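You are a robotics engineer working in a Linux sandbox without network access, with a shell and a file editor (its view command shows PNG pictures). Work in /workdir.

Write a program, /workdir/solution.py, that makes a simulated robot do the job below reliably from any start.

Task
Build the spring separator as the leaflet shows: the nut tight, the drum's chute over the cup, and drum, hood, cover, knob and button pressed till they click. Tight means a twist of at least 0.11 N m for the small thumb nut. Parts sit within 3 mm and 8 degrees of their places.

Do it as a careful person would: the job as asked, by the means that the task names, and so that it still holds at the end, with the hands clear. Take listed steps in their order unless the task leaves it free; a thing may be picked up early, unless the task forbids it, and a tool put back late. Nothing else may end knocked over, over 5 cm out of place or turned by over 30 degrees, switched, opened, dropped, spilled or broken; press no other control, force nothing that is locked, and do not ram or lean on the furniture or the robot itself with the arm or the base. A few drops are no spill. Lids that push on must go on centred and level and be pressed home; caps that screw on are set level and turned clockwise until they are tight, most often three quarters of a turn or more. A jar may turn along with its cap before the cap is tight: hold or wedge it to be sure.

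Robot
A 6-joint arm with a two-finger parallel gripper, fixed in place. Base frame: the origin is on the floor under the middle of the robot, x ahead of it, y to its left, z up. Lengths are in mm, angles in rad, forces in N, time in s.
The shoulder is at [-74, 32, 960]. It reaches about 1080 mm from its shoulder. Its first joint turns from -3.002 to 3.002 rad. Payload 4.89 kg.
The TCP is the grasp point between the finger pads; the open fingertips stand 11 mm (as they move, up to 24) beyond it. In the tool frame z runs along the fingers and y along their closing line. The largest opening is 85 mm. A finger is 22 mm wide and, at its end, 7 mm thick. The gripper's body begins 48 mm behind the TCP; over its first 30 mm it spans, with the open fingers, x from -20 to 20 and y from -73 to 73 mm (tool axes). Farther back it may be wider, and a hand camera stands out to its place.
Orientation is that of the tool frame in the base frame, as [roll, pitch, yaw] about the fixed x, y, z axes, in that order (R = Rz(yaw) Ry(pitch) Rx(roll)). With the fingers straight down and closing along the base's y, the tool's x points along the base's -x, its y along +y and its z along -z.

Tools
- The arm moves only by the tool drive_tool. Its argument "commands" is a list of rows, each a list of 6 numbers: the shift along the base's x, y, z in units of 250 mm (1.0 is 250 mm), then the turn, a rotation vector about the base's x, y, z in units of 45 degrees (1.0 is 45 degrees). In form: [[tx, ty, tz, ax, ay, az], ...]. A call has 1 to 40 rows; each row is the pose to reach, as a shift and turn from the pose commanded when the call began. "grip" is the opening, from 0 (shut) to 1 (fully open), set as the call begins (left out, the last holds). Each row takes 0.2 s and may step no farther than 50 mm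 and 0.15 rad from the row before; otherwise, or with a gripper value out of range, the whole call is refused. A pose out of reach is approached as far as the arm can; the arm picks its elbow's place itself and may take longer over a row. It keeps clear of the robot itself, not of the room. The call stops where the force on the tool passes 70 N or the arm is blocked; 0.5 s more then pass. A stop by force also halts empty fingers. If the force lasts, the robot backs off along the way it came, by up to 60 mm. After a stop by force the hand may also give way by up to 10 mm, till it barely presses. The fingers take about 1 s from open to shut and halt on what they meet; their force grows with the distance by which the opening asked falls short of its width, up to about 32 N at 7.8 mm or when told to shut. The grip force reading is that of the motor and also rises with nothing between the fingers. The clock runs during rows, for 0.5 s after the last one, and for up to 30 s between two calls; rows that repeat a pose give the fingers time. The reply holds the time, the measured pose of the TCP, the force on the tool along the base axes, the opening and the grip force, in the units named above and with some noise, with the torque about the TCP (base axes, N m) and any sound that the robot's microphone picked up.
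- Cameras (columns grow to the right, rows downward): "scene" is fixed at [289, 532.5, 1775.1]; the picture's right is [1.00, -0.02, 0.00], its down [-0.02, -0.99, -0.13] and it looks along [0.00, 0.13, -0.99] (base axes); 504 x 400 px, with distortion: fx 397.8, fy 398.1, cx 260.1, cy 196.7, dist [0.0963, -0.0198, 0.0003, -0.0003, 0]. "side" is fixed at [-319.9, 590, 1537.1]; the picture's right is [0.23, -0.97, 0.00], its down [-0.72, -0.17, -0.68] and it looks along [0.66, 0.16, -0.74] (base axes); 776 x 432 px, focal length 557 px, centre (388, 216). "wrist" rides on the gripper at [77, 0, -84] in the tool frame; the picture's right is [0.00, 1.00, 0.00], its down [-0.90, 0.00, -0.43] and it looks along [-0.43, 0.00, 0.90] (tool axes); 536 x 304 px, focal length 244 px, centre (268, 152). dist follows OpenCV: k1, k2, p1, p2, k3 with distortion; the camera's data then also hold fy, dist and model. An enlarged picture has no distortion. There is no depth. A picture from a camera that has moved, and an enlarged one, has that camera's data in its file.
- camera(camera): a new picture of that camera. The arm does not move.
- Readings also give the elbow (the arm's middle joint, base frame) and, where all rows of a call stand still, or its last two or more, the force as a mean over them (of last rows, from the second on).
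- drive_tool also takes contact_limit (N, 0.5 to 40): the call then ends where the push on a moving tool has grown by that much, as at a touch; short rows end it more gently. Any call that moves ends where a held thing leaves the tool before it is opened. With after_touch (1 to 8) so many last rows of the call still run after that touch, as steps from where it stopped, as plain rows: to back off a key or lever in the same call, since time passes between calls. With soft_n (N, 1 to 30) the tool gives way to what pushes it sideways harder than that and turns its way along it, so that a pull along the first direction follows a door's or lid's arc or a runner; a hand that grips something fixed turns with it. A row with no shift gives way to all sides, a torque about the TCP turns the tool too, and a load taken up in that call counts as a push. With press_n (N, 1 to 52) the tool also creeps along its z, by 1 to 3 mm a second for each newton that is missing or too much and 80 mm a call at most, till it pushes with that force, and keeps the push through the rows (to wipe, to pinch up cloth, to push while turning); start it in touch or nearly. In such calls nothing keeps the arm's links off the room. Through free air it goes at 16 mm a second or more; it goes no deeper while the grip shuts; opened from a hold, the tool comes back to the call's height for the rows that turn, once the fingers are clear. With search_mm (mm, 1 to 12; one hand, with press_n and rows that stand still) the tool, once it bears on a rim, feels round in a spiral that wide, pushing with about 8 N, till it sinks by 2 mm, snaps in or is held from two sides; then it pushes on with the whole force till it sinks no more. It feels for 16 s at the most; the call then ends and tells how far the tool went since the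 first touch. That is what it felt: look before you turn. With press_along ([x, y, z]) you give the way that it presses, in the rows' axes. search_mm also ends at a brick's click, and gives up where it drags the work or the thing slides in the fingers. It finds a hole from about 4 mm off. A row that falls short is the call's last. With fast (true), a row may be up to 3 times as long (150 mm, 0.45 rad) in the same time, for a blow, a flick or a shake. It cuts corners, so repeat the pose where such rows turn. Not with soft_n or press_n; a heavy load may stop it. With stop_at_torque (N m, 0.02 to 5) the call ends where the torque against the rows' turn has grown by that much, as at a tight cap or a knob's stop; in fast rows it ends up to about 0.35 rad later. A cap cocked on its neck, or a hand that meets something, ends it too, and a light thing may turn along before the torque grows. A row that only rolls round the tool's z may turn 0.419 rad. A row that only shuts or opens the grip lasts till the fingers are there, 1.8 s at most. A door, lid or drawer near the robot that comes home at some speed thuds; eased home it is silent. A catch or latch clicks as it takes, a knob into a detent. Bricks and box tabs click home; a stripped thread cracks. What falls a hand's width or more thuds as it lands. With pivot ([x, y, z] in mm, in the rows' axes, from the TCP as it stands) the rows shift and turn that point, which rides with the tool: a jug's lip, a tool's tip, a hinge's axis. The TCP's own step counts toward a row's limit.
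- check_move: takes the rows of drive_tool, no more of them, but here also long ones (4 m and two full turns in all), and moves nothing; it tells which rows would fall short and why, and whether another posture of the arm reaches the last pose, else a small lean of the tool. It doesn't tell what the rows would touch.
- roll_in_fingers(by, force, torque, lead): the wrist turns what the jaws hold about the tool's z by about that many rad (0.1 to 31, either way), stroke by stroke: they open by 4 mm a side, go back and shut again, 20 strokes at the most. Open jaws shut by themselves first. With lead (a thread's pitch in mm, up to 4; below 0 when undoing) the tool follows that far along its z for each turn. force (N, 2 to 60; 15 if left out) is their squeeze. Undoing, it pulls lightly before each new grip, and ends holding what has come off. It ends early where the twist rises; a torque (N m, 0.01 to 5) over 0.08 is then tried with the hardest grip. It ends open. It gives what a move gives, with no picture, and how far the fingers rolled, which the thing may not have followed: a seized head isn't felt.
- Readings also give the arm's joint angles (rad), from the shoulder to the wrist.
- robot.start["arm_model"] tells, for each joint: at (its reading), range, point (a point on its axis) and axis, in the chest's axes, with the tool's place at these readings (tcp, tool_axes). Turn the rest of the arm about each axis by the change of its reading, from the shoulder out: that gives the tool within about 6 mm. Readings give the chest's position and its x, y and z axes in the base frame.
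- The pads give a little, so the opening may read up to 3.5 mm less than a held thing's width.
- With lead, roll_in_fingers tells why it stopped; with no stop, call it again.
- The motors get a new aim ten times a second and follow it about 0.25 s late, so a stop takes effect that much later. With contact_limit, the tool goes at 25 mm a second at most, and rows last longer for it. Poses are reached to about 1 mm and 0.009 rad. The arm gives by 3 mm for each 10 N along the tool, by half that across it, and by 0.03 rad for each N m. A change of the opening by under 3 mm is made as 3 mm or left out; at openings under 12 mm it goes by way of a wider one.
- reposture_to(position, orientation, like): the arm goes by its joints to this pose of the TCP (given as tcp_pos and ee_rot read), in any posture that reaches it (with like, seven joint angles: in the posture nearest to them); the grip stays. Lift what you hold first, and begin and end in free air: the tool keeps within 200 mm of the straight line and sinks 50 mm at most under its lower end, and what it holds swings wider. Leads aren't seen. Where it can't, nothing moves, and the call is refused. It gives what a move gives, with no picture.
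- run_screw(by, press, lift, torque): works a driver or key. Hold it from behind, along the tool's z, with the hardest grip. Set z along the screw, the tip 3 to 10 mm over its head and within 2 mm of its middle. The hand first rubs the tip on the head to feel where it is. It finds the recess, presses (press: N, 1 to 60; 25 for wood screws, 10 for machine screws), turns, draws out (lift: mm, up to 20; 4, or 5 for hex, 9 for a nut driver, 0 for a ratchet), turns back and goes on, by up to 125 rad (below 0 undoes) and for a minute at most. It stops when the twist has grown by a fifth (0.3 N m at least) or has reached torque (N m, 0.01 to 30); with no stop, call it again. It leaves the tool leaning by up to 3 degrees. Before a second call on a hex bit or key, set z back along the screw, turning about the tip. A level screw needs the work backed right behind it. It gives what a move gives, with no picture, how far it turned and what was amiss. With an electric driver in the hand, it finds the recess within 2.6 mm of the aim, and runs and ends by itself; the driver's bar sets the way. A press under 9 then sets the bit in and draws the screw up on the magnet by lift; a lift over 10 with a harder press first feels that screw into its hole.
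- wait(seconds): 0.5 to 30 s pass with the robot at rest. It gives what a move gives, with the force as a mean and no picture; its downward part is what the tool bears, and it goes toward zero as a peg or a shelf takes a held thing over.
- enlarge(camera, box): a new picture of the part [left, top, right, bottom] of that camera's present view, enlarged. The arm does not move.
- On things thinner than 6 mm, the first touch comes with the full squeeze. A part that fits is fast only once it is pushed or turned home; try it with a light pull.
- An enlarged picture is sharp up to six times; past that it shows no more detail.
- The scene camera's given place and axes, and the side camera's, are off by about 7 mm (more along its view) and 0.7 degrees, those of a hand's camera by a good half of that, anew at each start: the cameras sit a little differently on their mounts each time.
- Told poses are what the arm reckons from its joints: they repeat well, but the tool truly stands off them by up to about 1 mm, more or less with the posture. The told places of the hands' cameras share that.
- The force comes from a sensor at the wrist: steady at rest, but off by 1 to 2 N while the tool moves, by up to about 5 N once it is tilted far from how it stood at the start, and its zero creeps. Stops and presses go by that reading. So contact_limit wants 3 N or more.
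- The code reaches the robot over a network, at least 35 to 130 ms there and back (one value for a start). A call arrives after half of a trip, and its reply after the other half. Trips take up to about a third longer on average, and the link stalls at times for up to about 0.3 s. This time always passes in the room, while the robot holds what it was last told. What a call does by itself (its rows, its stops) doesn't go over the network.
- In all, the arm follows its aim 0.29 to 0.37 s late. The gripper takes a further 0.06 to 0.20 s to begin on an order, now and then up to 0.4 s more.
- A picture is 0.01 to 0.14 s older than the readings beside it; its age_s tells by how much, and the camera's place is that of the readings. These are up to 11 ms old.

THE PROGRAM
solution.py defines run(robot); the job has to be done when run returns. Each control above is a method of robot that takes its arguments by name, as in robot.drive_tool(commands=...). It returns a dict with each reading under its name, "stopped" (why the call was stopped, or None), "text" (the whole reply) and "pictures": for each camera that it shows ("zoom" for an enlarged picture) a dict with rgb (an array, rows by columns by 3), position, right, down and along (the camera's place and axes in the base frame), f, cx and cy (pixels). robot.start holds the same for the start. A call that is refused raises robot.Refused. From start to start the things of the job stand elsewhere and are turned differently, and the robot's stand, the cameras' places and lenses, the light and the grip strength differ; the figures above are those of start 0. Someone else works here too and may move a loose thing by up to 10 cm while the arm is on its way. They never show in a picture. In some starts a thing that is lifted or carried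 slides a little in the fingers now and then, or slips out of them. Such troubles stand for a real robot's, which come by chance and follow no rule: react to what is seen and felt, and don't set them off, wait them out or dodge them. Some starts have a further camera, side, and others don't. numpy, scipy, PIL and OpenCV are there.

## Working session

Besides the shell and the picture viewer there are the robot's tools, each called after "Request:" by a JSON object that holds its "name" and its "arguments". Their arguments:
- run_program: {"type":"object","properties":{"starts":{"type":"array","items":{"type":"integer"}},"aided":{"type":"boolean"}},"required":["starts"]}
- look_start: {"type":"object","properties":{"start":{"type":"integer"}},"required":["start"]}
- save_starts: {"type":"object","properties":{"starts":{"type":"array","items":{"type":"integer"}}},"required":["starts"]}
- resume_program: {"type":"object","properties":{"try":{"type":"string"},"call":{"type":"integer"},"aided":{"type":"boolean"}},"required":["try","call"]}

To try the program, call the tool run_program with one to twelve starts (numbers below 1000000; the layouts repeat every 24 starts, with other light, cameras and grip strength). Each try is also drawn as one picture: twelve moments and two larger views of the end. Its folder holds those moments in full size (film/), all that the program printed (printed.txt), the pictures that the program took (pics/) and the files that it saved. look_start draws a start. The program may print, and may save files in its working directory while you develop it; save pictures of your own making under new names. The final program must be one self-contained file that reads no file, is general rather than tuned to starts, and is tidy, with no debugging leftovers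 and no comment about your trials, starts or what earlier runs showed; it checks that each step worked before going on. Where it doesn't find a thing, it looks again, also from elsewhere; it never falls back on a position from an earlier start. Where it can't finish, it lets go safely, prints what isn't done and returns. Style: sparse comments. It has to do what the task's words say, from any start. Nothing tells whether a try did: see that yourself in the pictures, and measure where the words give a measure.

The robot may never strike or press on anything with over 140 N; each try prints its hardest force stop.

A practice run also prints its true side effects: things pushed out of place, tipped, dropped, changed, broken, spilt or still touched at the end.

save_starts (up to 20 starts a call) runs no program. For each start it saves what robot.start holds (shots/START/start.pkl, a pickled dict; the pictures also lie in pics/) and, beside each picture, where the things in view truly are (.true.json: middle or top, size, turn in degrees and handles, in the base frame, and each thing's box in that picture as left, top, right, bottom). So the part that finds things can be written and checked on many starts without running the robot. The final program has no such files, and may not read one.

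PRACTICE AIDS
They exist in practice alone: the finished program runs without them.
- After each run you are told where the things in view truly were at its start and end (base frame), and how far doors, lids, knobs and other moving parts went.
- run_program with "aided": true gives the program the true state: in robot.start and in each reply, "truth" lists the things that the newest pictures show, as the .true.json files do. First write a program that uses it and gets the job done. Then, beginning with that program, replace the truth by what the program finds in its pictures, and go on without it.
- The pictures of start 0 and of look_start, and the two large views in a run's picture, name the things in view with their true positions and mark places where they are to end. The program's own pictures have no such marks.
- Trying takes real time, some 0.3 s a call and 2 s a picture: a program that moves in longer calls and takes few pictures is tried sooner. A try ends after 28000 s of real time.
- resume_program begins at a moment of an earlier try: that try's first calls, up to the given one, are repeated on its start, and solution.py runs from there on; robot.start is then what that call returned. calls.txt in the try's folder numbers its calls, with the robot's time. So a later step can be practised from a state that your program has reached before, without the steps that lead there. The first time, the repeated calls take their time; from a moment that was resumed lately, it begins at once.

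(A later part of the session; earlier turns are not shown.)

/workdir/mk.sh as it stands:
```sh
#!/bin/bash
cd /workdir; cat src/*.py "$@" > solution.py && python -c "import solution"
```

Request:
{"name": "run_program", "arguments": {"starts": [7200,7205,7207,7211,7216,7217,7222]}}

```text
start 7200: the program ran to its end; ended at 717 s after 422 calls; force stops 0; side effects: none; picture: runs/037_start7200/film.png
truly, at the start (base frame, mm): separator base middle [305.0, 745.0, 779.0], turned 0.0 degrees; floor disc middle [178.0, 612.0, 745.0], turned -18.0 degrees; rotor middle [274.0, 613.0, 747.0], turned -82.0 degrees; catch cup middle [392.0, 584.0, 758.0], turned -103.0 degrees; baffle ring middle [140.0, 734.0, 749.0], turned -178.0 degrees; hopper middle [211.0, 864.0, 758.0], turned -46.0 degrees; battery middle [509.0, 765.0, 765.0], turned -135.0 degrees; battery middle [513.0, 655.0, 765.0], turned 78.0 degrees; small thumb nut middle [460.0, 755.0, 747.0], turned 171.0 degrees; separator drum middle [74.0, 822.0, 765.0], turned -179.0 degrees; drum hood middle [87.0, 612.0, 750.0], turned 87.0 degrees; battery cover middle [487.0, 872.0, 761.0], turned 46.0 degrees; speed knob middle [464.0, 648.0, 749.0], turned -137.0 degrees; run button middle [303.0, 891.0, 747.0], turned -19.0 degrees
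truly, at the end (base frame, mm): separator base middle [305.0, 745.0, 779.0], turned 0.0 degrees; floor disc middle [243.0, 750.0, 787.0], turned -37.0 degrees; rotor middle [243.0, 750.0, 799.0], turned -90.0 degrees; catch cup middle [311.0, 750.0, 800.0], turned 177.0 degrees; baffle ring middle [243.0, 750.0, 855.0], turned -118.0 degrees; hopper middle [243.0, 749.0, 883.0], turned -35.0 degrees; battery middle [383.0, 746.0, 807.0], turned -124.0 degrees; battery middle [383.0, 779.0, 807.0], turned 158.0 degrees; small thumb nut middle [243.0, 750.0, 813.0], turned -161.0 degrees; separator drum middle [255.0, 750.0, 818.0], turned 0.0 degrees; drum hood middle [243.0, 750.0, 866.0], turned 118.0 degrees; battery cover middle [383.0, 763.0, 809.0], turned -180.0 degrees; speed knob middle [383.0, 703.0, 791.0], turned -56.0 degrees; run button middle [333.0, 702.0, 790.0], turned 12.0 degrees; separator leaflet middle [219.0, 1057.0, 873.0], turned -7.0 degrees; wedge cord lock middle [-12.0, 750.0, 746.0], turned -25.0 degrees
CAST {'scene': array([0.81, 0.94, 0.77]), 'wrist': array([0.94, 0.93, 1.18])}
real 877 s, 422 calls

start 7205: the program ran to its end; ended at 642 s after 385 calls; force stops 0; side effects: none; picture: runs/037_start7205/film.png
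truly, at the start (base frame, mm): separator base middle [484.0, 468.0, 779.0], turned -37.0 degrees; floor disc middle [337.0, 427.0, 745.0], turned -63.0 degrees; rotor middle [302.0, 557.0, 747.0], turned -111.0 degrees; catch cup middle [688.0, 441.0, 758.0], turned -146.0 degrees; baffle ring middle [544.0, 619.0, 749.0], turned 171.0 degrees; hopper middle [646.0, 507.0, 758.0], turned 51.0 degrees; battery middle [727.0, 318.0, 765.0], turned -154.0 degrees; battery middle [479.0, 308.0, 765.0], turned -33.0 degrees; small thumb nut middle [577.0, 275.0, 747.0], turned -90.0 degrees; separator drum middle [458.0, 715.0, 765.0], turned 49.0 degrees; drum hood middle [403.0, 340.0, 750.0], turned 72.0 degrees; battery cover middle [815.0, 396.0, 761.0], turned 30.0 degrees; speed knob middle [765.0, 466.0, 749.0], turned 69.0 degrees; run button middle [699.0, 532.0, 747.0], turned 81.0 degrees; locating pin middle [670.0, 142.0, 764.0], turned -45.0 degrees; locating pin middle [700.0, 112.0, 764.0], turned -45.0 degrees
truly, at the end (base frame, mm): separator base middle [484.0, 468.0, 779.0], turned -37.0 degrees; floor disc middle [437.0, 509.0, 787.0], turned -140.0 degrees; rotor middle [438.0, 509.0, 799.0], turned -37.0 degrees; catch cup middle [491.0, 468.0, 800.0], turned -133.0 degrees; baffle ring middle [437.0, 509.0, 855.0], turned -146.0 degrees; hopper middle [437.0, 509.0, 883.0], turned 35.0 degrees; battery middle [567.0, 449.0, 807.0], turned -120.0 degrees; battery middle [547.0, 422.0, 807.0], turned 20.0 degrees; small thumb nut middle [437.0, 509.0, 813.0], turned -61.0 degrees; separator drum middle [446.0, 502.0, 818.0], turned -37.0 degrees; drum hood middle [437.0, 509.0, 866.0], turned 76.0 degrees; battery cover middle [557.0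, 436.0, 809.0], turned -37.0 degrees; speed knob middle [521.0, 387.0, 791.0], turned 152.0 degrees; run button middle [480.0, 417.0, 790.0], turned 124.0 degrees; wedge cord lock middle [309.0, 680.0, 746.0], turned -70.0 degrees; triangle ring middle [211.0, 583.0, 745.0], turned -25.0 degrees
CAST {'scene': array([0.94, 0.74, 0.75]), 'wrist': array([0.57, 0.72, 0.68])}
real 825 s, 385 calls

start 7207: the program ran to its end; ended at 757 s after 432 calls; force stops 0; side effects: none; picture: runs/037_start7207/film.png
truly, at the start (base frame, mm): separator base middle [324.0, 860.0, 779.0], turned -91.0 degrees; floor disc middle [152.0, 622.0, 745.0], turned -63.0 degrees; rotor middle [259.0, 671.0, 747.0], turned -3.0 degrees; catch cup middle [509.0, 645.0, 758.0], turned 177.0 degrees; baffle ring middle [100.0, 738.0, 749.0], turned 30.0 degrees; hopper middle [201.0, 789.0, 758.0], turned 148.0 degrees; battery middle [213.0, 909.0, 765.0], turned -95.0 degrees; battery middle [432.0, 821.0, 765.0], turned 37.0 degrees; small thumb nut middle [417.0, 703.0, 747.0], turned -112.0 degrees; separator drum middle [73.0, 900.0, 765.0], turned 139.0 degrees; drum hood middle [63.0, 640.0, 750.0], turned 23.0 degrees; battery cover middle [514.0, 878.0, 761.0], turned 114.0 degrees; speed knob middle [441.0, 627.0, 749.0], turned 153.0 degrees; run button middle [346.0, 650.0, 747.0], turned -131.0 degrees; triangle ring middle [-13.0, 662.0, 745.0], turned 20.0 degrees; round ring middle [-68.0, 730.0, 745.0], turned 0.0 degrees
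truly, at the end (base frame, mm): separator base middle [315.0, 828.0, 779.0], turned -91.0 degrees; floor disc middle [320.0, 890.0, 787.0], turned -84.0 degrees; rotor middle [321.0, 889.0, 799.0], turned -1.0 degrees; catch cup middle [319.0, 822.0, 800.0], turned -173.0 degrees; baffle ring middle [321.0, 890.0, 855.0], turned 49.0 degrees; hopper middle [320.0, 890.0, 883.0], turned -133.0 degrees; battery middle [348.0, 750.0, 807.0], turned -36.0 degrees; battery middle [315.0, 750.0, 807.0], turned -23.0 degrees; small thumb nut middle [320.0, 890.0, 813.0], turned -61.0 degrees; separator drum middle [320.0, 878.0, 818.0], turned -91.0 degrees; drum hood middle [320.0, 890.0, 866.0], turned -8.0 degrees; battery cover middle [332.0, 750.0, 809.0], turned 89.0 degrees; speed knob middle [272.0, 751.0, 791.0], turned 102.0 degrees; run button middle [271.0, 801.0, 790.0], turned 168.0 degrees; separator leaflet middle [240.0, 1108.0, 873.0], turned -3.0 degrees; stop collar middle [615.0, 860.0, 754.0], turned 0.0 degrees
CAST {'scene': array([0.76, 0.8 , 0.63]), 'wrist': array([0.73, 0.92, 1.  ])}
real 946 s, 432 calls

start 7211: the program ran to its end; ended at 692 s after 419 calls; force stops 0; side effects: none; picture: runs/037_start7211/film.png
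truly, at the start (base frame, mm): separator base middle [331.0, 710.0, 779.0], turned 2.0 degrees; floor disc middle [169.0, 542.0, 745.0], turned -8.0 degrees; rotor middle [324.0, 852.0, 747.0], turned -118.0 degrees; catch cup middle [549.0, 552.0, 758.0], turned 150.0 degrees; baffle ring middle [135.0, 668.0, 749.0], turned -129.0 degrees; hopper middle [1.0, 766.0, 758.0], turned -100.0 degrees; battery middle [432.0, 846.0, 765.0], turned -18.0 degrees; battery middle [455.0, 566.0, 765.0], turned -154.0 degrees; small thumb nut middle [552.0, 834.0, 747.0], turned 142.0 degrees; separator drum middle [101.0, 800.0, 765.0], turned -103.0 degrees; drum hood middle [65.0, 566.0, 750.0], turned 34.0 degrees; battery cover middle [511.0, 671.0, 761.0], turned -88.0 degrees; speed knob middle [243.0, 855.0, 749.0], turned -50.0 degrees; run button middle [355.0, 570.0, 747.0], turned 64.0 degrees; triangle ring middle [-13.0, 562.0, 745.0], turned 20.0 degrees; round ring middle [-68.0, 630.0, 745.0], turned 0.0 degrees
truly, at the end (base frame, mm): separator base middle [331.0, 710.0, 779.0], turned 2.0 degrees; floor disc middle [269.0, 713.0, 787.0], turned -47.0 degrees; rotor middle [269.0, 712.0, 799.0], turned -88.0 degrees; catch cup middle [336.0, 715.0, 800.0], turned 112.0 degrees; baffle ring middle [269.0, 713.0, 855.0], turned -87.0 degrees; hopper middle [269.0, 713.0, 883.0], turned -158.0 degrees; battery middle [409.0, 714.0, 807.0], turned 24.0 degrees; battery middle [408.0, 747.0, 807.0], turned -103.0 degrees; small thumb nut middle [269.0, 713.0, 813.0], turned 93.0 degrees; separator drum middle [281.0, 713.0, 818.0], turned 2.0 degrees; drum hood middle [269.0, 713.0, 866.0], turned 37.0 degrees; battery cover middle [408.0, 731.0, 809.0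], turned 2.0 degrees; speed knob middle [410.0, 671.0, 791.0], turned -38.0 degrees; run button middle [360.0, 668.0, 790.0], turned 66.0 degrees; separator leaflet middle [272.0, 1037.0, 873.0], turned -8.0 degrees; wedge cord lock middle [-12.0, 700.0, 746.0], turned -25.0 degrees
CAST {'scene': array([0.86, 0.68, 0.64]), 'wrist': array([1.11, 0.99, 0.8 ])}
real 867 s, 419 calls

start 7216: the program ran to its end; ended at 745 s after 436 calls; force stops 0; side effects: none; picture: runs/037_start7216/film.png
truly, at the start (base frame, mm): separator base middle [528.0, -470.0, 779.0], turned -134.0 degrees; floor disc middle [496.0, -272.0, 745.0], turned 94.0 degrees; rotor middle [437.0, -410.0, 747.0], turned 130.0 degrees; catch cup middle [361.0, -469.0, 758.0], turned 84.0 degrees; baffle ring middle [655.0, -257.0, 749.0], turned -137.0 degrees; hopper middle [791.0, -427.0, 758.0], turned 24.0 degrees; battery middle [494.0, -698.0, 765.0], turned 171.0 degrees; battery middle [402.0, -323.0, 765.0], turned -135.0 degrees; small thumb nut middle [214.0, -520.0, 747.0], turned 44.0 degrees; separator drum middle [719.0, -354.0, 765.0], turned 48.0 degrees; drum hood middle [591.0, -192.0, 750.0], turned -91.0 degrees; battery cover middle [579.0, -600.0, 761.0], turned 145.0 degrees; speed knob middle [674.0, -512.0, 749.0], turned 164.0 degrees; run button middle [370.0, -655.0, 747.0], turned 112.0 degrees; locating pin middle [212.0, -600.0, 764.0], turned -135.0 degrees; punch middle [242.0, -629.0, 767.0], turned -135.0 degrees
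truly, at the end (base frame, mm): separator base middle [528.0, -470.0, 779.0], turned -134.0 degrees; floor disc middle [574.0, -429.0, 787.0], turned 28.0 degrees; rotor middle [575.0, -428.0, 799.0], turned 136.0 degrees; catch cup middle [527.0, -478.0, 800.0], turned 129.0 degrees; baffle ring middle [574.0, -429.0, 855.0], turned -141.0 degrees; hopper middle [575.0, -429.0, 883.0], turned 20.0 degrees; battery middle [498.0, -550.0, 807.0], turned -153.0 degrees; battery middle [475.0, -527.0, 807.0], turned -129.0 degrees; small thumb nut middle [574.0, -429.0, 813.0], turned 14.0 degrees; separator drum middle [566.0, -437.0, 818.0], turned -134.0 degrees; drum hood middle [574.0, -429.0, 866.0], turned -125.0 degrees; battery cover middle [487.0, -539.0, 809.0], turned -134.0 degrees; speed knob middle [443.0, -497.0, 791.0], turned 170.0 degrees; run button middle [477.0, -460.0, 790.0], turned -162.0 degrees; wedge cord lock middle [751.0, -239.0, 746.0], turned -160.0 degrees; separator leaflet middle [682.0, -745.0, 873.0], turned -136.0 degrees
CAST {'scene': array([0.97, 1.06, 0.85]), 'wrist': array([1.2 , 0.95, 0.91])}
real 872 s, 436 calls

start 7217: the program ran to its end; ended at 657 s after 408 calls; force stops 0; side effects: none; picture: runs/037_start7217/film.png
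truly, at the start (base frame, mm): separator base middle [629.0, 343.0, 779.0], turned -50.0 degrees; floor disc middle [423.0, 398.0, 745.0], turned -48.0 degrees; rotor middle [443.0, 308.0, 747.0], turned -13.0 degrees; catch cup middle [677.0, 154.0, 758.0], turned 112.0 degrees; baffle ring middle [449.0, 499.0, 749.0], turned -64.0 degrees; hopper middle [671.0, 489.0, 758.0], turned 171.0 degrees; battery middle [784.0, 260.0, 765.0], turned 64.0 degrees; battery middle [724.0, 197.0, 765.0], turned 28.0 degrees; small thumb nut middle [486.0, 250.0, 747.0], turned 91.0 degrees; separator drum middle [526.0, 571.0, 776.0], turned -80.0 degrees; drum hood middle [336.0, 461.0, 750.0], turned -36.0 degrees; battery cover middle [781.0, 376.0, 761.0], turned -154.0 degrees; speed knob middle [706.0, 414.0, 749.0], turned -118.0 degrees; run button middle [373.0, 352.0, 747.0], turned -121.0 degrees; locating pin middle [741.0, 71.0, 764.0], turned -45.0 degrees; punch middle [771.0, 101.0, 767.0], turned -45.0 degrees
truly, at the end (base frame, mm): separator base middle [629.0, 343.0, 779.0], turned -50.0 degrees; floor disc middle [594.0, 393.0, 787.0], turned -128.0 degrees; rotor middle [594.0, 393.0, 799.0], turned -50.0 degrees; catch cup middle [637.0, 341.0, 800.0], turned 111.0 degrees; baffle ring middle [593.0, 394.0, 855.0], turned -64.0 degrees; hopper middle [593.0, 393.0, 883.0], turned -169.0 degrees; battery middle [680.0, 284.0, 807.0], turned 123.0 degrees; battery middle [705.0, 305.0, 807.0], turned 32.0 degrees; small thumb nut middle [593.0, 394.0, 813.0], turned -166.0 degrees; separator drum middle [601.0, 385.0, 818.0], turned -49.0 degrees; drum hood middle [593.0, 394.0, 866.0], turned 4.0 degrees; battery cover middle [693.0, 294.0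, 809.0], turned 130.0 degrees; speed knob middle [647.0, 256.0, 791.0], turned -98.0 degrees; run button middle [614.0, 294.0, 790.0], turned -139.0 degrees; separator leaflet middle [850.0, 537.0, 873.0], turned -48.0 degrees; wedge cord lock middle [380.0, 610.0, 746.0], turned -70.0 degrees
CAST {'scene': array([1.1 , 0.89, 0.99]), 'wrist': array([1.22, 1.  , 0.88])}
real 835 s, 408 calls

start 7222: the program ran to its end; ended at 692 s after 407 calls; force stops 0; side effects: none; picture: runs/037_start7222/film.png
truly, at the start (base frame, mm): separator base middle [648.0, 395.0, 779.0], turned -57.0 degrees; floor disc middle [428.0, 398.0, 745.0], turned -46.0 degrees; rotor middle [545.0, 307.0, 747.0], turned 56.0 degrees; catch cup middle [686.0, 129.0, 758.0], turned -112.0 degrees; baffle ring middle [512.0, 544.0, 749.0], turned -59.0 degrees; hopper middle [619.0, 600.0, 758.0], turned -134.0 degrees; battery middle [474.0, 465.0, 765.0], turned -98.0 degrees; battery middle [790.0, 315.0, 765.0], turned -140.0 degrees; small thumb nut middle [665.0, 200.0, 747.0], turned 115.0 degrees; separator drum middle [583.0, 680.0, 765.0], turned -137.0 degrees; drum hood middle [365.0, 466.0, 750.0], turned -118.0 degrees; battery cover middle [767.0, 475.0, 761.0], turned -174.0 degrees; speed knob middle [873.0, 335.0, 749.0], turned 110.0 degrees; run button middle [728.0, 243.0, 747.0], turned -154.0 degrees; locating pin middle [776.0, 106.0, 764.0], turned -45.0 degrees; punch middle [806.0, 136.0, 767.0], turned -45.0 degrees
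truly, at the end (base frame, mm): separator base middle [648.0, 395.0, 779.0], turned -57.0 degrees; floor disc middle [618.0, 450.0, 787.0], turned -142.0 degrees; rotor middle [618.0, 450.0, 799.0], turned 34.0 degrees; catch cup middle [655.0, 393.0, 800.0], turned -59.0 degrees; baffle ring middle [617.0, 449.0, 855.0], turned -106.0 degrees; hopper middle [617.0, 450.0, 883.0], turned -150.0 degrees; battery middle [719.0, 349.0, 807.0], turned -104.0 degrees; battery middle [691.0, 331.0, 807.0], turned -77.0 degrees; small thumb nut middle [618.0, 450.0, 813.0], turned 164.0 degrees; separator drum middle [624.0, 440.0, 818.0], turned -56.0 degrees; drum hood middle [618.0, 450.0, 866.0], turned -155.0 degrees; battery cover middle [705.0, 340.0, 809.0], turned -57.0 degrees; speed knob middle [655.0, 307.0, 791.0], turned 103.0 degrees; run button middle [627.0, 348.0, 790.0], turned -80.0 degrees; separator leaflet middle [909.0, 604.0, 873.0], turned -53.0 degrees; wedge cord lock middle [416.0, 645.0, 746.0], turned -70.0 degrees
CAST {'scene': array([1.06, 0.85, 0.77]), 'wrist': array([0.72, 0.9 , 0.97])}
real 804 s, 407 calls
```

```bash
cd /workdir && grep -H TROUBLE runs/037_*/log.txt | cut -c1-150; ./mk.sh && cmp solution.py solution_036.py && echo clean
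```

```text
runs/037_start7216/log.txt:TROUBLE 27 disc the disc is not where it should be
runs/037_start7217/log.txt:TROUBLE 74 nut the nut slipped in the fingers
clean
```

Request:
{"name": "run_program", "arguments": {"starts": [9600,9601,9602,9603,9604,9605,9606,9607,9608,9609,9610,9611]}}

```text
start 9600: the program ran to its end; ended at 726 s after 436 calls; force stops 0; side effects: none; picture: runs/038_start9600/film.png
truly, at the start (base frame, mm): separator base middle [305.0, 745.0, 779.0], turned 0.0 degrees; floor disc middle [178.0, 612.0, 745.0], turned -18.0 degrees; rotor middle [274.0, 613.0, 747.0], turned -82.0 degrees; catch cup middle [392.0, 584.0, 758.0], turned -103.0 degrees; baffle ring middle [140.0, 734.0, 749.0], turned -178.0 degrees; hopper middle [211.0, 864.0, 758.0], turned -46.0 degrees; battery middle [509.0, 765.0, 765.0], turned -135.0 degrees; battery middle [513.0, 655.0, 765.0], turned 78.0 degrees; small thumb nut middle [460.0, 755.0, 747.0], turned 171.0 degrees; separator drum middle [74.0, 822.0, 765.0], turned -179.0 degrees; drum hood middle [87.0, 612.0, 750.0], turned 87.0 degrees; battery cover middle [487.0, 872.0, 761.0], turned 46.0 degrees; speed knob middle [464.0, 648.0, 749.0], turned -137.0 degrees; run button middle [303.0, 891.0, 747.0], turned -19.0 degrees; triangle ring middle [-13.0, 612.0, 745.0], turned 20.0 degrees; wedge cord lock middle [-12.0, 750.0, 746.0], turned -25.0 degrees
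truly, at the end (base frame, mm): separator base middle [305.0, 745.0, 779.0], turned 0.0 degrees; floor disc middle [243.0, 750.0, 787.0], turned -30.0 degrees; rotor middle [243.0, 750.0, 799.0], turned -90.0 degrees; catch cup middle [311.0, 750.0, 800.0], turned 178.0 degrees; baffle ring middle [243.0, 750.0, 855.0], turned 173.0 degrees; hopper middle [243.0, 749.0, 883.0], turned -35.0 degrees; battery middle [383.0, 746.0, 807.0], turned -120.0 degrees; battery middle [382.0, 778.0, 807.0], turned 158.0 degrees; small thumb nut middle [243.0, 750.0, 813.0], turned -150.0 degrees; separator drum middle [255.0, 750.0, 818.0], turned 0.0 degrees; drum hood middle [243.0, 750.0, 866.0], turned 48.0 degrees; battery cover middle [383.0, 763.0, 809.0], turned -180.0 degrees; speed knob middle [383.0, 703.0, 791.0], turned -56.0 degrees; run button middle [333.0, 702.0, 790.0], turned 12.0 degrees; separator leaflet middle [219.0, 1057.0, 873.0], turned -7.0 degrees; wedge cord lock middle [-12.0, 750.0, 746.0], turned -25.0 degrees

start 9601: the program ran to its end; ended at 717 s after 425 calls; force stops 0; side effects: none; picture: runs/038_start9601/film.png
truly, at the start (base frame, mm): separator base middle [328.0, 806.0, 779.0], turned -8.0 degrees; floor disc middle [169.0, 652.0, 745.0], turned 4.0 degrees; rotor middle [153.0, 759.0, 747.0], turned 1.0 degrees; catch cup middle [468.0, 683.0, 758.0], turned -109.0 degrees; baffle ring middle [64.0, 781.0, 749.0], turned 13.0 degrees; hopper middle [244.0, 944.0, 758.0], turned 27.0 degrees; battery middle [476.0, 901.0, 765.0], turned 166.0 degrees; battery middle [334.0, 664.0, 765.0], turned -150.0 degrees; small thumb nut middle [545.0, 613.0, 747.0], turned 58.0 degrees; separator drum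 middle [129.0, 889.0, 765.0], turned 13.0 degrees; drum hood middle [96.0, 632.0, 750.0], turned -177.0 degrees; battery cover middle [356.0, 935.0, 761.0], turned -83.0 degrees; speed knob middle [340.0, 610.0, 749.0], turned -171.0 degrees; run button middle [245.0, 679.0, 747.0], turned 61.0 degrees; locating pin middle [624.0, 674.0, 764.0], turned 0.0 degrees; punch middle [624.0, 716.0, 767.0], turned 0.0 degrees
truly, at the end (base frame, mm): separator base middle [328.0, 806.0, 779.0], turned -8.0 degrees; floor disc middle [267.0, 820.0, 787.0], turned -14.0 degrees; rotor middle [267.0, 819.0, 799.0], turned 82.0 degrees; catch cup middle [335.0, 810.0, 800.0], turned -127.0 degrees; baffle ring middle [267.0, 820.0, 855.0], turned 25.0 degrees; hopper middle [267.0, 819.0, 883.0], turned 39.0 degrees; battery middle [409.0, 828.0, 807.0], turned 178.0 degrees; battery middle [405.0, 796.0, 807.0], turned 172.0 degrees; small thumb nut middle [267.0, 820.0, 813.0], turned 13.0 degrees; separator drum middle [279.0, 818.0, 818.0], turned -8.0 degrees; drum hood middle [267.0, 820.0, 866.0], turned -106.0 degrees; battery cover middle [408.0, 812.0, 809.0], turned -9.0 degrees; speed knob middle [399.0, 753.0, 791.0], turned -159.0 degrees; run button middle [349.0, 759.0, 790.0], turned 122.0 degrees; separator leaflet middle [242.0, 1104.0, 873.0], turned 0.0 degrees; wedge cord lock middle [-12.0, 800.0, 746.0], turned -25.0 degrees

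start 9602: the program ran to its end; ended at 669 s after 407 calls; force stops 0; side effects: none; picture: runs/038_start9602/film.png
truly, at the start (base frame, mm): separator base middle [550.0, 513.0, 779.0], turned -46.0 degrees; floor disc middle [332.0, 482.0, 745.0], turned -50.0 degrees; rotor middle [434.0, 390.0, 747.0], turned -114.0 degrees; catch cup middle [712.0, 541.0, 758.0], turned 159.0 degrees; baffle ring middle [405.0, 627.0, 749.0], turned -31.0 degrees; hopper middle [569.0, 659.0, 758.0], turned 47.0 degrees; battery middle [786.0, 463.0, 765.0], turned -177.0 degrees; battery middle [453.0, 468.0, 765.0], turned 85.0 degrees; small thumb nut middle [490.0, 317.0, 747.0], turned -17.0 degrees; separator drum middle [469.0, 714.0, 765.0], turned 110.0 degrees; drum hood middle [268.0, 586.0, 750.0], turned -47.0 degrees; battery cover middle [703.0, 385.0, 761.0], turned -76.0 degrees; speed knob middle [382.0, 525.0, 749.0], turned -169.0 degrees; run button middle [664.0, 578.0, 747.0], turned -127.0 degrees; punch middle [700.0, 242.0, 767.0], turned -45.0 degrees; locating pin middle [670.0, 212.0, 764.0], turned -45.0 degrees
truly, at the end (base frame, mm): separator base middle [550.0, 514.0, 779.0], turned -46.0 degrees; floor disc middle [512.0, 562.0, 787.0], turned -116.0 degrees; rotor middle [512.0, 562.0, 799.0], turned -137.0 degrees; catch cup middle [558.0, 513.0, 800.0], turned -98.0 degrees; baffle ring middle [511.0, 562.0, 855.0], turned -57.0 degrees; hopper middle [511.0, 562.0, 883.0], turned 82.0 degrees; battery middle [605.0, 458.0, 807.0], turned -153.0 degrees; battery middle [629.0, 481.0, 807.0], turned 89.0 degrees; small thumb nut middle [511.0, 562.0, 813.0], turned -62.0 degrees; separator drum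 middle [519.0, 553.0, 818.0], turned -46.0 degrees; drum hood middle [511.0, 562.0, 866.0], turned -83.0 degrees; battery cover middle [617.0, 470.0, 809.0], turned -47.0 degrees; speed knob middle [574.0, 428.0, 791.0], turned -165.0 degrees; run button middle [538.0, 464.0, 790.0], turned -54.0 degrees; separator leaflet middle [762.0, 744.0, 873.0], turned -54.0 degrees; wedge cord lock middle [310.0, 751.0, 746.0], turned -70.0 degrees

start 9603: the program ran to its end; ended at 725 s after 425 calls; force stops 0; side effects: none; picture: runs/038_start9603/film.png
truly, at the start (base frame, mm): separator base middle [205.0, 745.0, 779.0], turned 0.0 degrees; floor disc middle [240.0, 859.0, 745.0], turned 131.0 degrees; rotor middle [75.0, 593.0, 747.0], turned 61.0 degrees; catch cup middle [443.0, 647.0, 758.0], turned 75.0 degrees; baffle ring middle [16.0, 692.0, 749.0], turned -108.0 degrees; hopper middle [124.0, 880.0, 758.0], turned 6.0 degrees; battery middle [301.0, 620.0, 765.0], turned -111.0 degrees; battery middle [399.0, 578.0, 765.0], turned -3.0 degrees; small thumb nut middle [190.0, 645.0, 747.0], turned 117.0 degrees; separator drum middle [-5.0, 795.0, 765.0], turned -157.0 degrees; drum hood middle [-14.0, 604.0, 750.0], turned 175.0 degrees; battery cover middle [396.0, 808.0, 761.0], turned -78.0 degrees; speed knob middle [185.0, 577.0, 749.0], turned -163.0 degrees; run button middle [254.0, 592.0, 747.0], turned -143.0 degrees; triangle ring middle [-113.0, 612.0, 745.0], turned 20.0 degrees; round ring middle [-168.0, 680.0, 745.0], turned 0.0 degrees
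truly, at the end (base frame, mm): separator base middle [205.0, 745.0, 779.0], turned 0.0 degrees; floor disc middle [143.0, 750.0, 787.0], turned 61.0 degrees; rotor middle [142.0, 750.0, 799.0], turned 90.0 degrees; catch cup middle [211.0, 750.0, 800.0], turned 35.0 degrees; baffle ring middle [143.0, 749.0, 855.0], turned -58.0 degrees; hopper middle [143.0, 749.0, 883.0], turned 25.0 degrees; battery middle [283.0, 746.0, 807.0], turned -72.0 degrees; battery middle [282.0, 779.0, 807.0], turned 27.0 degrees; small thumb nut middle [143.0, 750.0, 813.0], turned 75.0 degrees; separator drum middle [155.0, 750.0, 818.0], turned 0.0 degrees; drum hood middle [143.0, 750.0, 866.0], turned 115.0 degrees; battery cover middle [283.0, 763.0, 809.0], turned 0.0 degrees; speed knob middle [283.0, 703.0, 791.0], turned -163.0 degrees; run button middle [233.0, 702.0, 790.0], turned -113.0 degrees; separator leaflet middle [106.0, 1032.0, 873.0], turned -1.0 degrees; wedge cord lock middle [-112.0, 750.0, 746.0], turned -25.0 degrees

start 9604: the program ran to its end; ended at 742 s after 442 calls; force stops 0; side effects: none; picture: runs/038_start9604/film.png
truly, at the start (base frame, mm): separator base middle [205.0, 745.0, 779.0], turned 0.0 degrees; floor disc middle [1.0, 595.0, 745.0], turned 162.0 degrees; rotor middle [85.0, 620.0, 747.0], turned 40.0 degrees; catch cup middle [399.0, 695.0, 758.0], turned -149.0 degrees; baffle ring middle [-28.0, 747.0, 749.0], turned -20.0 degrees; hopper middle [171.0, 893.0, 758.0], turned 180.0 degrees; battery middle [373.0, 796.0, 765.0], turned -163.0 degrees; battery middle [287.0, 585.0, 765.0], turned -176.0 degrees; small thumb nut middle [255.0, 648.0, 747.0], turned -81.0 degrees; separator drum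 middle [291.0, 863.0, 765.0], turned -19.0 degrees; drum hood middle [79.0, 866.0, 750.0], turned -102.0 degrees; battery cover middle [403.0, 878.0, 761.0], turned -121.0 degrees; speed knob middle [323.0, 638.0, 749.0], turned 61.0 degrees; run button middle [428.0, 580.0, 747.0], turned 86.0 degrees; triangle ring middle [-113.0, 612.0, 745.0], turned 20.0 degrees; wedge cord lock middle [-112.0, 750.0, 746.0], turned -25.0 degrees
truly, at the end (base frame, mm): separator base middle [205.0, 745.0, 779.0], turned 0.0 degrees; floor disc middle [144.0, 750.0, 787.0], turned 122.0 degrees; rotor middle [142.0, 750.0, 799.0], turned 90.0 degrees; catch cup middle [211.0, 750.0, 800.0], turned -180.0 degrees; baffle ring middle [143.0, 750.0, 855.0], turned 19.0 degrees; hopper middle [143.0, 750.0, 883.0], turned 139.0 degrees; battery middle [283.0, 779.0, 807.0], turned -98.0 degrees; battery middle [284.0, 747.0, 807.0], turned -146.0 degrees; small thumb nut middle [143.0, 750.0, 813.0], turned -110.0 degrees; separator drum middle [155.0, 750.0, 818.0], turned -1.0 degrees; drum hood middle [143.0, 750.0, 866.0], turned -102.0 degrees; battery cover middle [283.0, 763.0, 809.0], turned 179.0 degrees; speed knob middle [283.0, 703.0, 791.0], turned 51.0 degrees; run button middle [233.0, 702.0, 790.0], turned 86.0 degrees; separator leaflet middle [190.0, 1044.0, 873.0], turned 3.0 degrees; wedge cord lock middle [-112.0, 750.0, 746.0], turned -25.0 degrees

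start 9605: the program ran to its end; ended at 677 s after 392 calls; force stops 0; side effects: none; picture: runs/038_start9605/film.png
truly, at the start (base frame, mm): separator base middle [484.0, 468.0, 779.0], turned -37.0 degrees; floor disc middle [337.0, 427.0, 745.0], turned -63.0 degrees; rotor middle [302.0, 557.0, 747.0], turned -112.0 degrees; catch cup middle [688.0, 441.0, 758.0], turned -146.0 degrees; baffle ring middle [544.0, 619.0, 749.0], turned 171.0 degrees; hopper middle [646.0, 507.0, 758.0], turned 51.0 degrees; battery middle [727.0, 318.0, 765.0], turned -154.0 degrees; battery middle [479.0, 307.0, 765.0], turned -33.0 degrees; small thumb nut middle [577.0, 275.0, 747.0], turned -90.0 degrees; separator drum middle [458.0, 715.0, 765.0], turned 49.0 degrees; drum hood middle [403.0, 340.0, 750.0], turned 72.0 degrees; battery cover middle [815.0, 396.0, 761.0], turned 30.0 degrees; speed knob middle [766.0, 466.0, 749.0], turned 69.0 degrees; run button middle [699.0, 532.0, 747.0], turned 81.0 degrees; locating pin middle [670.0, 141.0, 764.0], turned -45.0 degrees; punch middle [700.0, 171.0, 767.0], turned -45.0 degrees
truly, at the end (base frame, mm): separator base middle [484.0, 468.0, 779.0], turned -37.0 degrees; floor disc middle [438.0, 509.0, 787.0], turned -140.0 degrees; rotor middle [438.0, 509.0, 799.0], turned -36.0 degrees; catch cup middle [492.0, 468.0, 800.0], turned -133.0 degrees; baffle ring middle [437.0, 509.0, 855.0], turned -146.0 degrees; hopper middle [437.0, 509.0, 883.0], turned 34.0 degrees; battery middle [547.0, 422.0, 807.0], turned -120.0 degrees; battery middle [566.0, 448.0, 807.0], turned 20.0 degrees; small thumb nut middle [437.0, 509.0, 813.0], turned -51.0 degrees; separator drum middle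 [447.0, 502.0, 818.0], turned -38.0 degrees; drum hood middle [437.0, 509.0, 866.0], turned 86.0 degrees; battery cover middle [557.0, 435.0, 809.0], turned -36.0 degrees; speed knob middle [521.0, 387.0, 791.0], turned 142.0 degrees; run button middle [481.0, 417.0, 790.0], turned 114.0 degrees; wedge cord lock middle [310.0, 680.0, 746.0], turned -70.0 degrees; triangle ring middle [211.0, 583.0, 745.0], turned -25.0 degrees

start 9606: the program ran to its end; ended at 733 s after 417 calls; force stops 0; side effects: none; picture: runs/038_start9606/film.png
truly, at the start (base frame, mm): separator base middle [611.0, 443.0, 779.0], turned -47.0 degrees; floor disc middle [388.0, 424.0, 745.0], turned -45.0 degrees; rotor middle [482.0, 340.0, 747.0], turned 165.0 degrees; catch cup middle [731.0, 241.0, 758.0], turned 153.0 degrees; baffle ring middle [450.0, 585.0, 749.0], turned -38.0 degrees; hopper middle [653.0, 584.0, 758.0], turned -45.0 degrees; battery middle [737.0, 529.0, 765.0], turned -144.0 degrees; battery middle [604.0, 282.0, 765.0], turned -93.0 degrees; small thumb nut middle [610.0, 208.0, 747.0], turned -86.0 degrees; separator drum middle [533.0, 657.0, 765.0], turned 138.0 degrees; drum hood middle [374.0, 542.0, 750.0], turned 147.0 degrees; battery cover middle [789.0, 375.0, 761.0], turned -12.0 degrees; speed knob middle [465.0, 442.0, 749.0], turned 114.0 degrees; run button middle [730.0, 329.0, 747.0], turned 46.0 degrees; triangle ring middle [282.0, 583.0, 745.0], turned -25.0 degrees; round ring middle [291.0, 670.0, 745.0], turned -45.0 degrees
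truly, at the end (base frame, mm): separator base middle [611.0, 443.0, 779.0], turned -47.0 degrees; floor disc middle [573.0, 491.0, 787.0], turned -102.0 degrees; rotor middle [573.0, 492.0, 799.0], turned 133.0 degrees; catch cup middle [619.0, 442.0, 800.0], turned 115.0 degrees; baffle ring middle [573.0, 492.0, 855.0], turned -6.0 degrees; hopper middle [572.0, 492.0, 883.0], turned -2.0 degrees; battery middle [689.0, 410.0, 807.0], turned -101.0 degrees; battery middle [665.0, 388.0, 807.0], turned -100.0 degrees; small thumb nut middle [572.0, 492.0, 813.0], turned -153.0 degrees; separator drum middle [580.0, 483.0, 818.0], turned -47.0 degrees; drum hood middle [572.0, 492.0, 866.0], turned 161.0 degrees; battery cover middle [677.0, 398.0, 809.0], turned -47.0 degrees; speed knob middle [633.0, 357.0, 791.0], turned 106.0 degrees; run button middle [598.0, 393.0, 790.0], turned 89.0 degrees; separator leaflet middle [828.0, 677.0, 873.0], turned -45.0 degrees; wedge cord lock middle [380.0, 680.0, 746.0], turned -70.0 degrees

start 9607: the program ran to its end; ended at 758 s after 432 calls; force stops 0; side effects: none; picture: runs/038_start9607/film.png
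truly, at the start (base frame, mm): separator base middle [324.0, 860.0, 779.0], turned -91.0 degrees; floor disc middle [152.0, 622.0, 745.0], turned -63.0 degrees; rotor middle [259.0, 671.0, 747.0], turned -3.0 degrees; catch cup middle [509.0, 645.0, 758.0], turned 177.0 degrees; baffle ring middle [100.0, 738.0, 749.0], turned 30.0 degrees; hopper middle [201.0, 789.0, 758.0], turned 148.0 degrees; battery middle [213.0, 909.0, 765.0], turned -95.0 degrees; battery middle [432.0, 821.0, 765.0], turned 37.0 degrees; small thumb nut middle [417.0, 703.0, 747.0], turned -112.0 degrees; separator drum middle [73.0, 900.0, 765.0], turned 139.0 degrees; drum hood middle [63.0, 640.0, 750.0], turned 23.0 degrees; battery cover middle [514.0, 878.0, 761.0], turned 114.0 degrees; speed knob middle [441.0, 627.0, 749.0], turned 153.0 degrees; run button middle [346.0, 650.0, 747.0], turned -131.0 degrees; triangle ring middle [-13.0, 662.0, 745.0], turned 20.0 degrees; round ring middle [-68.0, 730.0, 745.0], turned 0.0 degrees
truly, at the end (base frame, mm): separator base middle [316.0, 828.0, 779.0], turned -91.0 degrees; floor disc middle [322.0, 889.0, 787.0], turned -84.0 degrees; rotor middle [321.0, 889.0, 799.0], turned -1.0 degrees; catch cup middle [321.0, 821.0, 800.0], turned -174.0 degrees; baffle ring middle [322.0, 890.0, 855.0], turned 48.0 degrees; hopper middle [322.0, 890.0, 883.0], turned -133.0 degrees; battery middle [349.0, 749.0, 807.0], turned -37.0 degrees; battery middle [315.0, 750.0, 807.0], turned 26.0 degrees; small thumb nut middle [322.0, 890.0, 813.0], turned -70.0 degrees; separator drum middle [321.0, 878.0, 818.0], turned -92.0 degrees; drum hood middle [322.0, 890.0, 866.0], turned -9.0 degrees; battery cover middle [332.0, 750.0,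 809.0], turned 89.0 degrees; speed knob middle [272.0, 751.0, 791.0], turned 111.0 degrees; run button middle [272.0, 801.0, 790.0], turned 168.0 degrees; separator leaflet middle [240.0, 1108.0, 873.0], turned -3.0 degrees; stop collar middle [615.0, 860.0, 754.0], turned 0.0 degrees

start 9608: the program ran to its end; ended at 750 s after 441 calls; force stops 0; side effects: none; picture: runs/038_start9608/film.png
truly, at the start (base frame, mm): separator base middle [198.0, 689.0, 779.0], turned -3.0 degrees; floor disc middle [86.0, 529.0, 745.0], turned 11.0 degrees; rotor middle [270.0, 539.0, 747.0], turned -32.0 degrees; catch cup middle [350.0, 538.0, 758.0], turned -27.0 degrees; baffle ring middle [-17.0, 665.0, 749.0], turned 88.0 degrees; hopper middle [111.0, 803.0, 758.0], turned -13.0 degrees; battery middle [418.0, 570.0, 765.0], turned 98.0 degrees; battery middle [409.0, 721.0, 765.0], turned 100.0 degrees; small thumb nut middle [130.0, 591.0, 747.0], turned 19.0 degrees; separator drum middle [9.0, 825.0, 776.0], turned -47.0 degrees; drum hood middle [-12.0, 560.0, 750.0], turned 34.0 degrees; battery cover middle [347.0, 827.0, 761.0], turned 108.0 degrees; speed knob middle [472.0, 532.0, 749.0], turned -172.0 degrees; run button middle [407.0, 671.0, 747.0], turned 70.0 degrees; locating pin middle [524.0, 574.0, 764.0], turned 0.0 degrees; punch middle [524.0, 616.0, 767.0], turned 0.0 degrees
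truly, at the end (base frame, mm): separator base middle [198.0, 689.0, 779.0], turned -3.0 degrees; floor disc middle [137.0, 698.0, 787.0], turned -71.0 degrees; rotor middle [137.0, 697.0, 799.0], turned -3.0 degrees; catch cup middle [205.0, 694.0, 800.0], turned -110.0 degrees; baffle ring middle [137.0, 698.0, 855.0], turned 55.0 degrees; hopper middle [136.0, 697.0, 883.0], turned -7.0 degrees; battery middle [276.0, 687.0, 807.0], turned 147.0 degrees; battery middle [278.0, 720.0, 807.0], turned 97.0 degrees; small thumb nut middle [137.0, 697.0, 813.0], turned -162.0 degrees; separator drum middle [148.0, 696.0, 818.0], turned -4.0 degrees; drum hood middle [137.0, 697.0, 866.0], turned 81.0 degrees; battery cover middle [277.0, 703.0, 809.0], turned -3.0 degrees; speed knob middle [274.0, 643.0, 791.0], turned -155.0 degrees; run button middle [224.0, 645.0, 790.0], turned 126.0 degrees; wedge cord lock middle [-112.0, 700.0, 746.0], turned -25.0 degrees; separator leaflet middle [196.0, 1035.0, 873.0], turned -7.0 degrees

start 9609: the program ran to its end; ended at 730 s after 409 calls; force stops 0; side effects: none; picture: runs/038_start9609/film.png
truly, at the start (base frame, mm): separator base middle [130.0, 673.0, 779.0], turned -6.0 degrees; floor disc middle [278.0, 545.0, 745.0], turned -133.0 degrees; rotor middle [166.0, 554.0, 747.0], turned 33.0 degrees; catch cup middle [372.0, 533.0, 758.0], turned -107.0 degrees; baffle ring middle [-88.0, 696.0, 749.0], turned 29.0 degrees; hopper middle [55.0, 826.0, 758.0], turned 73.0 degrees; battery middle [147.0, 812.0, 765.0], turned 13.0 degrees; battery middle [368.0, 735.0, 765.0], turned -92.0 degrees; small thumb nut middle [294.0, 699.0, 747.0], turned -53.0 degrees; separator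 drum middle [236.0, 811.0, 765.0], turned -106.0 degrees; drum hood middle [-70.0, 555.0, 750.0], turned 148.0 degrees; battery cover middle [369.0, 931.0, 761.0], turned 115.0 degrees; speed knob middle [320.0, 776.0, 749.0], turned -95.0 degrees; run button middle [287.0, 618.0, 747.0], turned -36.0 degrees; triangle ring middle [-163.0, 562.0, 745.0], turned 20.0 degrees; wedge cord lock middle [-162.0, 700.0, 746.0], turned -25.0 degrees
truly, at the end (base frame, mm): separator base middle [130.0, 673.0, 779.0], turned -6.0 degrees; floor disc middle [70.0, 684.0, 787.0], turned 130.0 degrees; rotor middle [69.0, 685.0, 799.0], turned -6.0 degrees; catch cup middle [137.0, 677.0, 800.0], turned -34.0 degrees; baffle ring middle [69.0, 684.0, 855.0], turned -18.0 degrees; hopper middle [69.0, 684.0, 883.0], turned 106.0 degrees; battery middle [211.0, 698.0, 807.0], turned 96.0 degrees; battery middle [207.0, 666.0, 807.0], turned -128.0 degrees; small thumb nut middle [69.0, 685.0, 813.0], turned -7.0 degrees; separator drum middle [81.0, 683.0, 818.0], turned -7.0 degrees; drum hood middle [69.0, 685.0, 866.0], turned -178.0 degrees; battery cover middle [210.0, 682.0, 809.0], turned -6.0 degrees; speed knob middle [203.0, 623.0, 791.0], turned -2.0 degrees; run button middle [154.0, 627.0, 790.0], turned 57.0 degrees; wedge cord lock middle [-162.0, 700.0, 746.0], turned -25.0 degrees; separator leaflet middle [75.0, 999.0, 873.0], turned 3.0 degrees

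start 9610: the program ran to its end; ended at 680 s after 394 calls; force stops 0; side effects: none; picture: runs/038_start9610/film.png
truly, at the start (base frame, mm): separator base middle [260.0, 761.0, 779.0], turned -5.0 degrees; floor disc middle [101.0, 588.0, 745.0], turned 31.0 degrees; rotor middle [291.0, 647.0, 747.0], turned -98.0 degrees; catch cup middle [378.0, 643.0, 758.0], turned 21.0 degrees; baffle ring middle [198.0, 593.0, 749.0], turned 92.0 degrees; hopper middle [108.0, 908.0, 758.0], turned -16.0 degrees; battery middle [440.0, 842.0, 765.0], turned 3.0 degrees; battery middle [444.0, 636.0, 765.0], turned -20.0 degrees; small thumb nut middle [24.0, 695.0, 747.0], turned -28.0 degrees; separator drum middle [78.0, 800.0, 765.0], turned -18.0 degrees; drum hood middle [13.0, 591.0, 750.0], turned 88.0 degrees; battery cover middle [467.0, 724.0, 761.0], turned -168.0 degrees; speed knob middle [218.0, 902.0, 749.0], turned 118.0 degrees; run button middle [205.0, 653.0, 747.0], turned -5.0 degrees
truly, at the end (base frame, mm): separator base middle [260.0, 761.0, 779.0], turned -5.0 degrees; floor disc middle [199.0, 772.0, 787.0], turned -84.0 degrees; rotor middle [199.0, 772.0, 799.0], turned -95.0 degrees; catch cup middle [266.0, 766.0, 800.0], turned -84.0 degrees; baffle ring middle [198.0, 771.0, 855.0], turned 97.0 degrees; hopper middle [199.0, 771.0, 883.0], turned -21.0 degrees; battery middle [337.0, 755.0, 807.0], turned 21.0 degrees; battery middle [340.0, 787.0, 807.0], turned 35.0 degrees; small thumb nut middle [199.0, 771.0, 813.0], turned -64.0 degrees; separator drum middle [210.0, 770.0, 818.0], turned -6.0 degrees; drum hood middle [199.0, 771.0, 866.0], turned 53.0 degrees; battery cover middle [339.0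, 772.0, 809.0], turned -5.0 degrees; speed knob middle [334.0, 712.0, 791.0], turned 83.0 degrees; run button middle [284.0, 715.0, 790.0], turned 11.0 degrees; separator leaflet middle [263.0, 1078.0, 873.0], turned 3.0 degrees; wedge cord lock middle [-62.0, 750.0, 746.0], turned -25.0 degrees

start 9611: the program ran to its end; ended at 703 s after 414 calls; force stops 0; side effects: none; picture: runs/038_start9611/film.png
truly, at the start (base frame, mm): separator base middle [331.0, 710.0, 779.0], turned 2.0 degrees; floor disc middle [169.0, 542.0, 745.0], turned -8.0 degrees; rotor middle [324.0, 852.0, 747.0], turned -118.0 degrees; catch cup middle [549.0, 552.0, 758.0], turned 150.0 degrees; baffle ring middle [135.0, 668.0, 749.0], turned -129.0 degrees; hopper middle [1.0, 766.0, 758.0], turned -100.0 degrees; battery middle [432.0, 846.0, 765.0], turned -18.0 degrees; battery middle [455.0, 566.0, 765.0], turned -154.0 degrees; small thumb nut middle [552.0, 834.0, 747.0], turned 142.0 degrees; separator drum middle [101.0, 800.0, 765.0], turned -103.0 degrees; drum hood middle [65.0, 566.0, 750.0], turned 34.0 degrees; battery cover middle [511.0, 671.0, 761.0], turned -88.0 degrees; speed knob middle [243.0, 855.0, 749.0], turned -50.0 degrees; run button middle [355.0, 570.0, 747.0], turned 64.0 degrees; triangle ring middle [-13.0, 562.0, 745.0], turned 20.0 degrees; round ring middle [-68.0, 630.0, 745.0], turned 0.0 degrees
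truly, at the end (base frame, mm): separator base middle [331.0, 710.0, 779.0], turned 2.0 degrees; floor disc middle [269.0, 713.0, 787.0], turned -96.0 degrees; rotor middle [269.0, 713.0, 799.0], turned -88.0 degrees; catch cup middle [337.0, 716.0, 800.0], turned 102.0 degrees; baffle ring middle [269.0, 713.0, 855.0], turned -137.0 degrees; hopper middle [269.0, 713.0, 883.0], turned -138.0 degrees; battery middle [409.0, 714.0, 807.0], turned 24.0 degrees; battery middle [408.0, 746.0, 807.0], turned -92.0 degrees; small thumb nut middle [269.0, 713.0, 813.0], turned 75.0 degrees; separator drum middle [281.0, 713.0, 818.0], turned 1.0 degrees; drum hood middle [269.0, 713.0, 866.0], turned -24.0 degrees; battery cover middle [409.0, 731.0, 809.0], turned 2.0 degrees; speed knob middle [411.0, 671.0, 791.0], turned -38.0 degrees; run button middle [361.0, 668.0, 790.0], turned 66.0 degrees; separator leaflet middle [272.0, 1037.0, 873.0], turned -8.0 degrees; wedge cord lock middle [-12.0, 700.0, 746.0], turned -25.0 degrees
```

```bash
cd /workdir && for d in runs/036_start* runs/038_start*; do echo -n "${d##*start}:$(grep -c wait $d/calls.txt)/$(wc -c < $d/printed.txt) "; done; echo; cmp solution.py solution_036.py && echo same
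```

```text
7212:2/0 7213:2/0 9600:1/0 9601:0/0 9602:0/0 9603:0/0 9604:1/0 9605:0/0 9606:0/0 9607:0/0 9608:1/0 9609:0/0 9610:0/0 9611:0/0 
same
```

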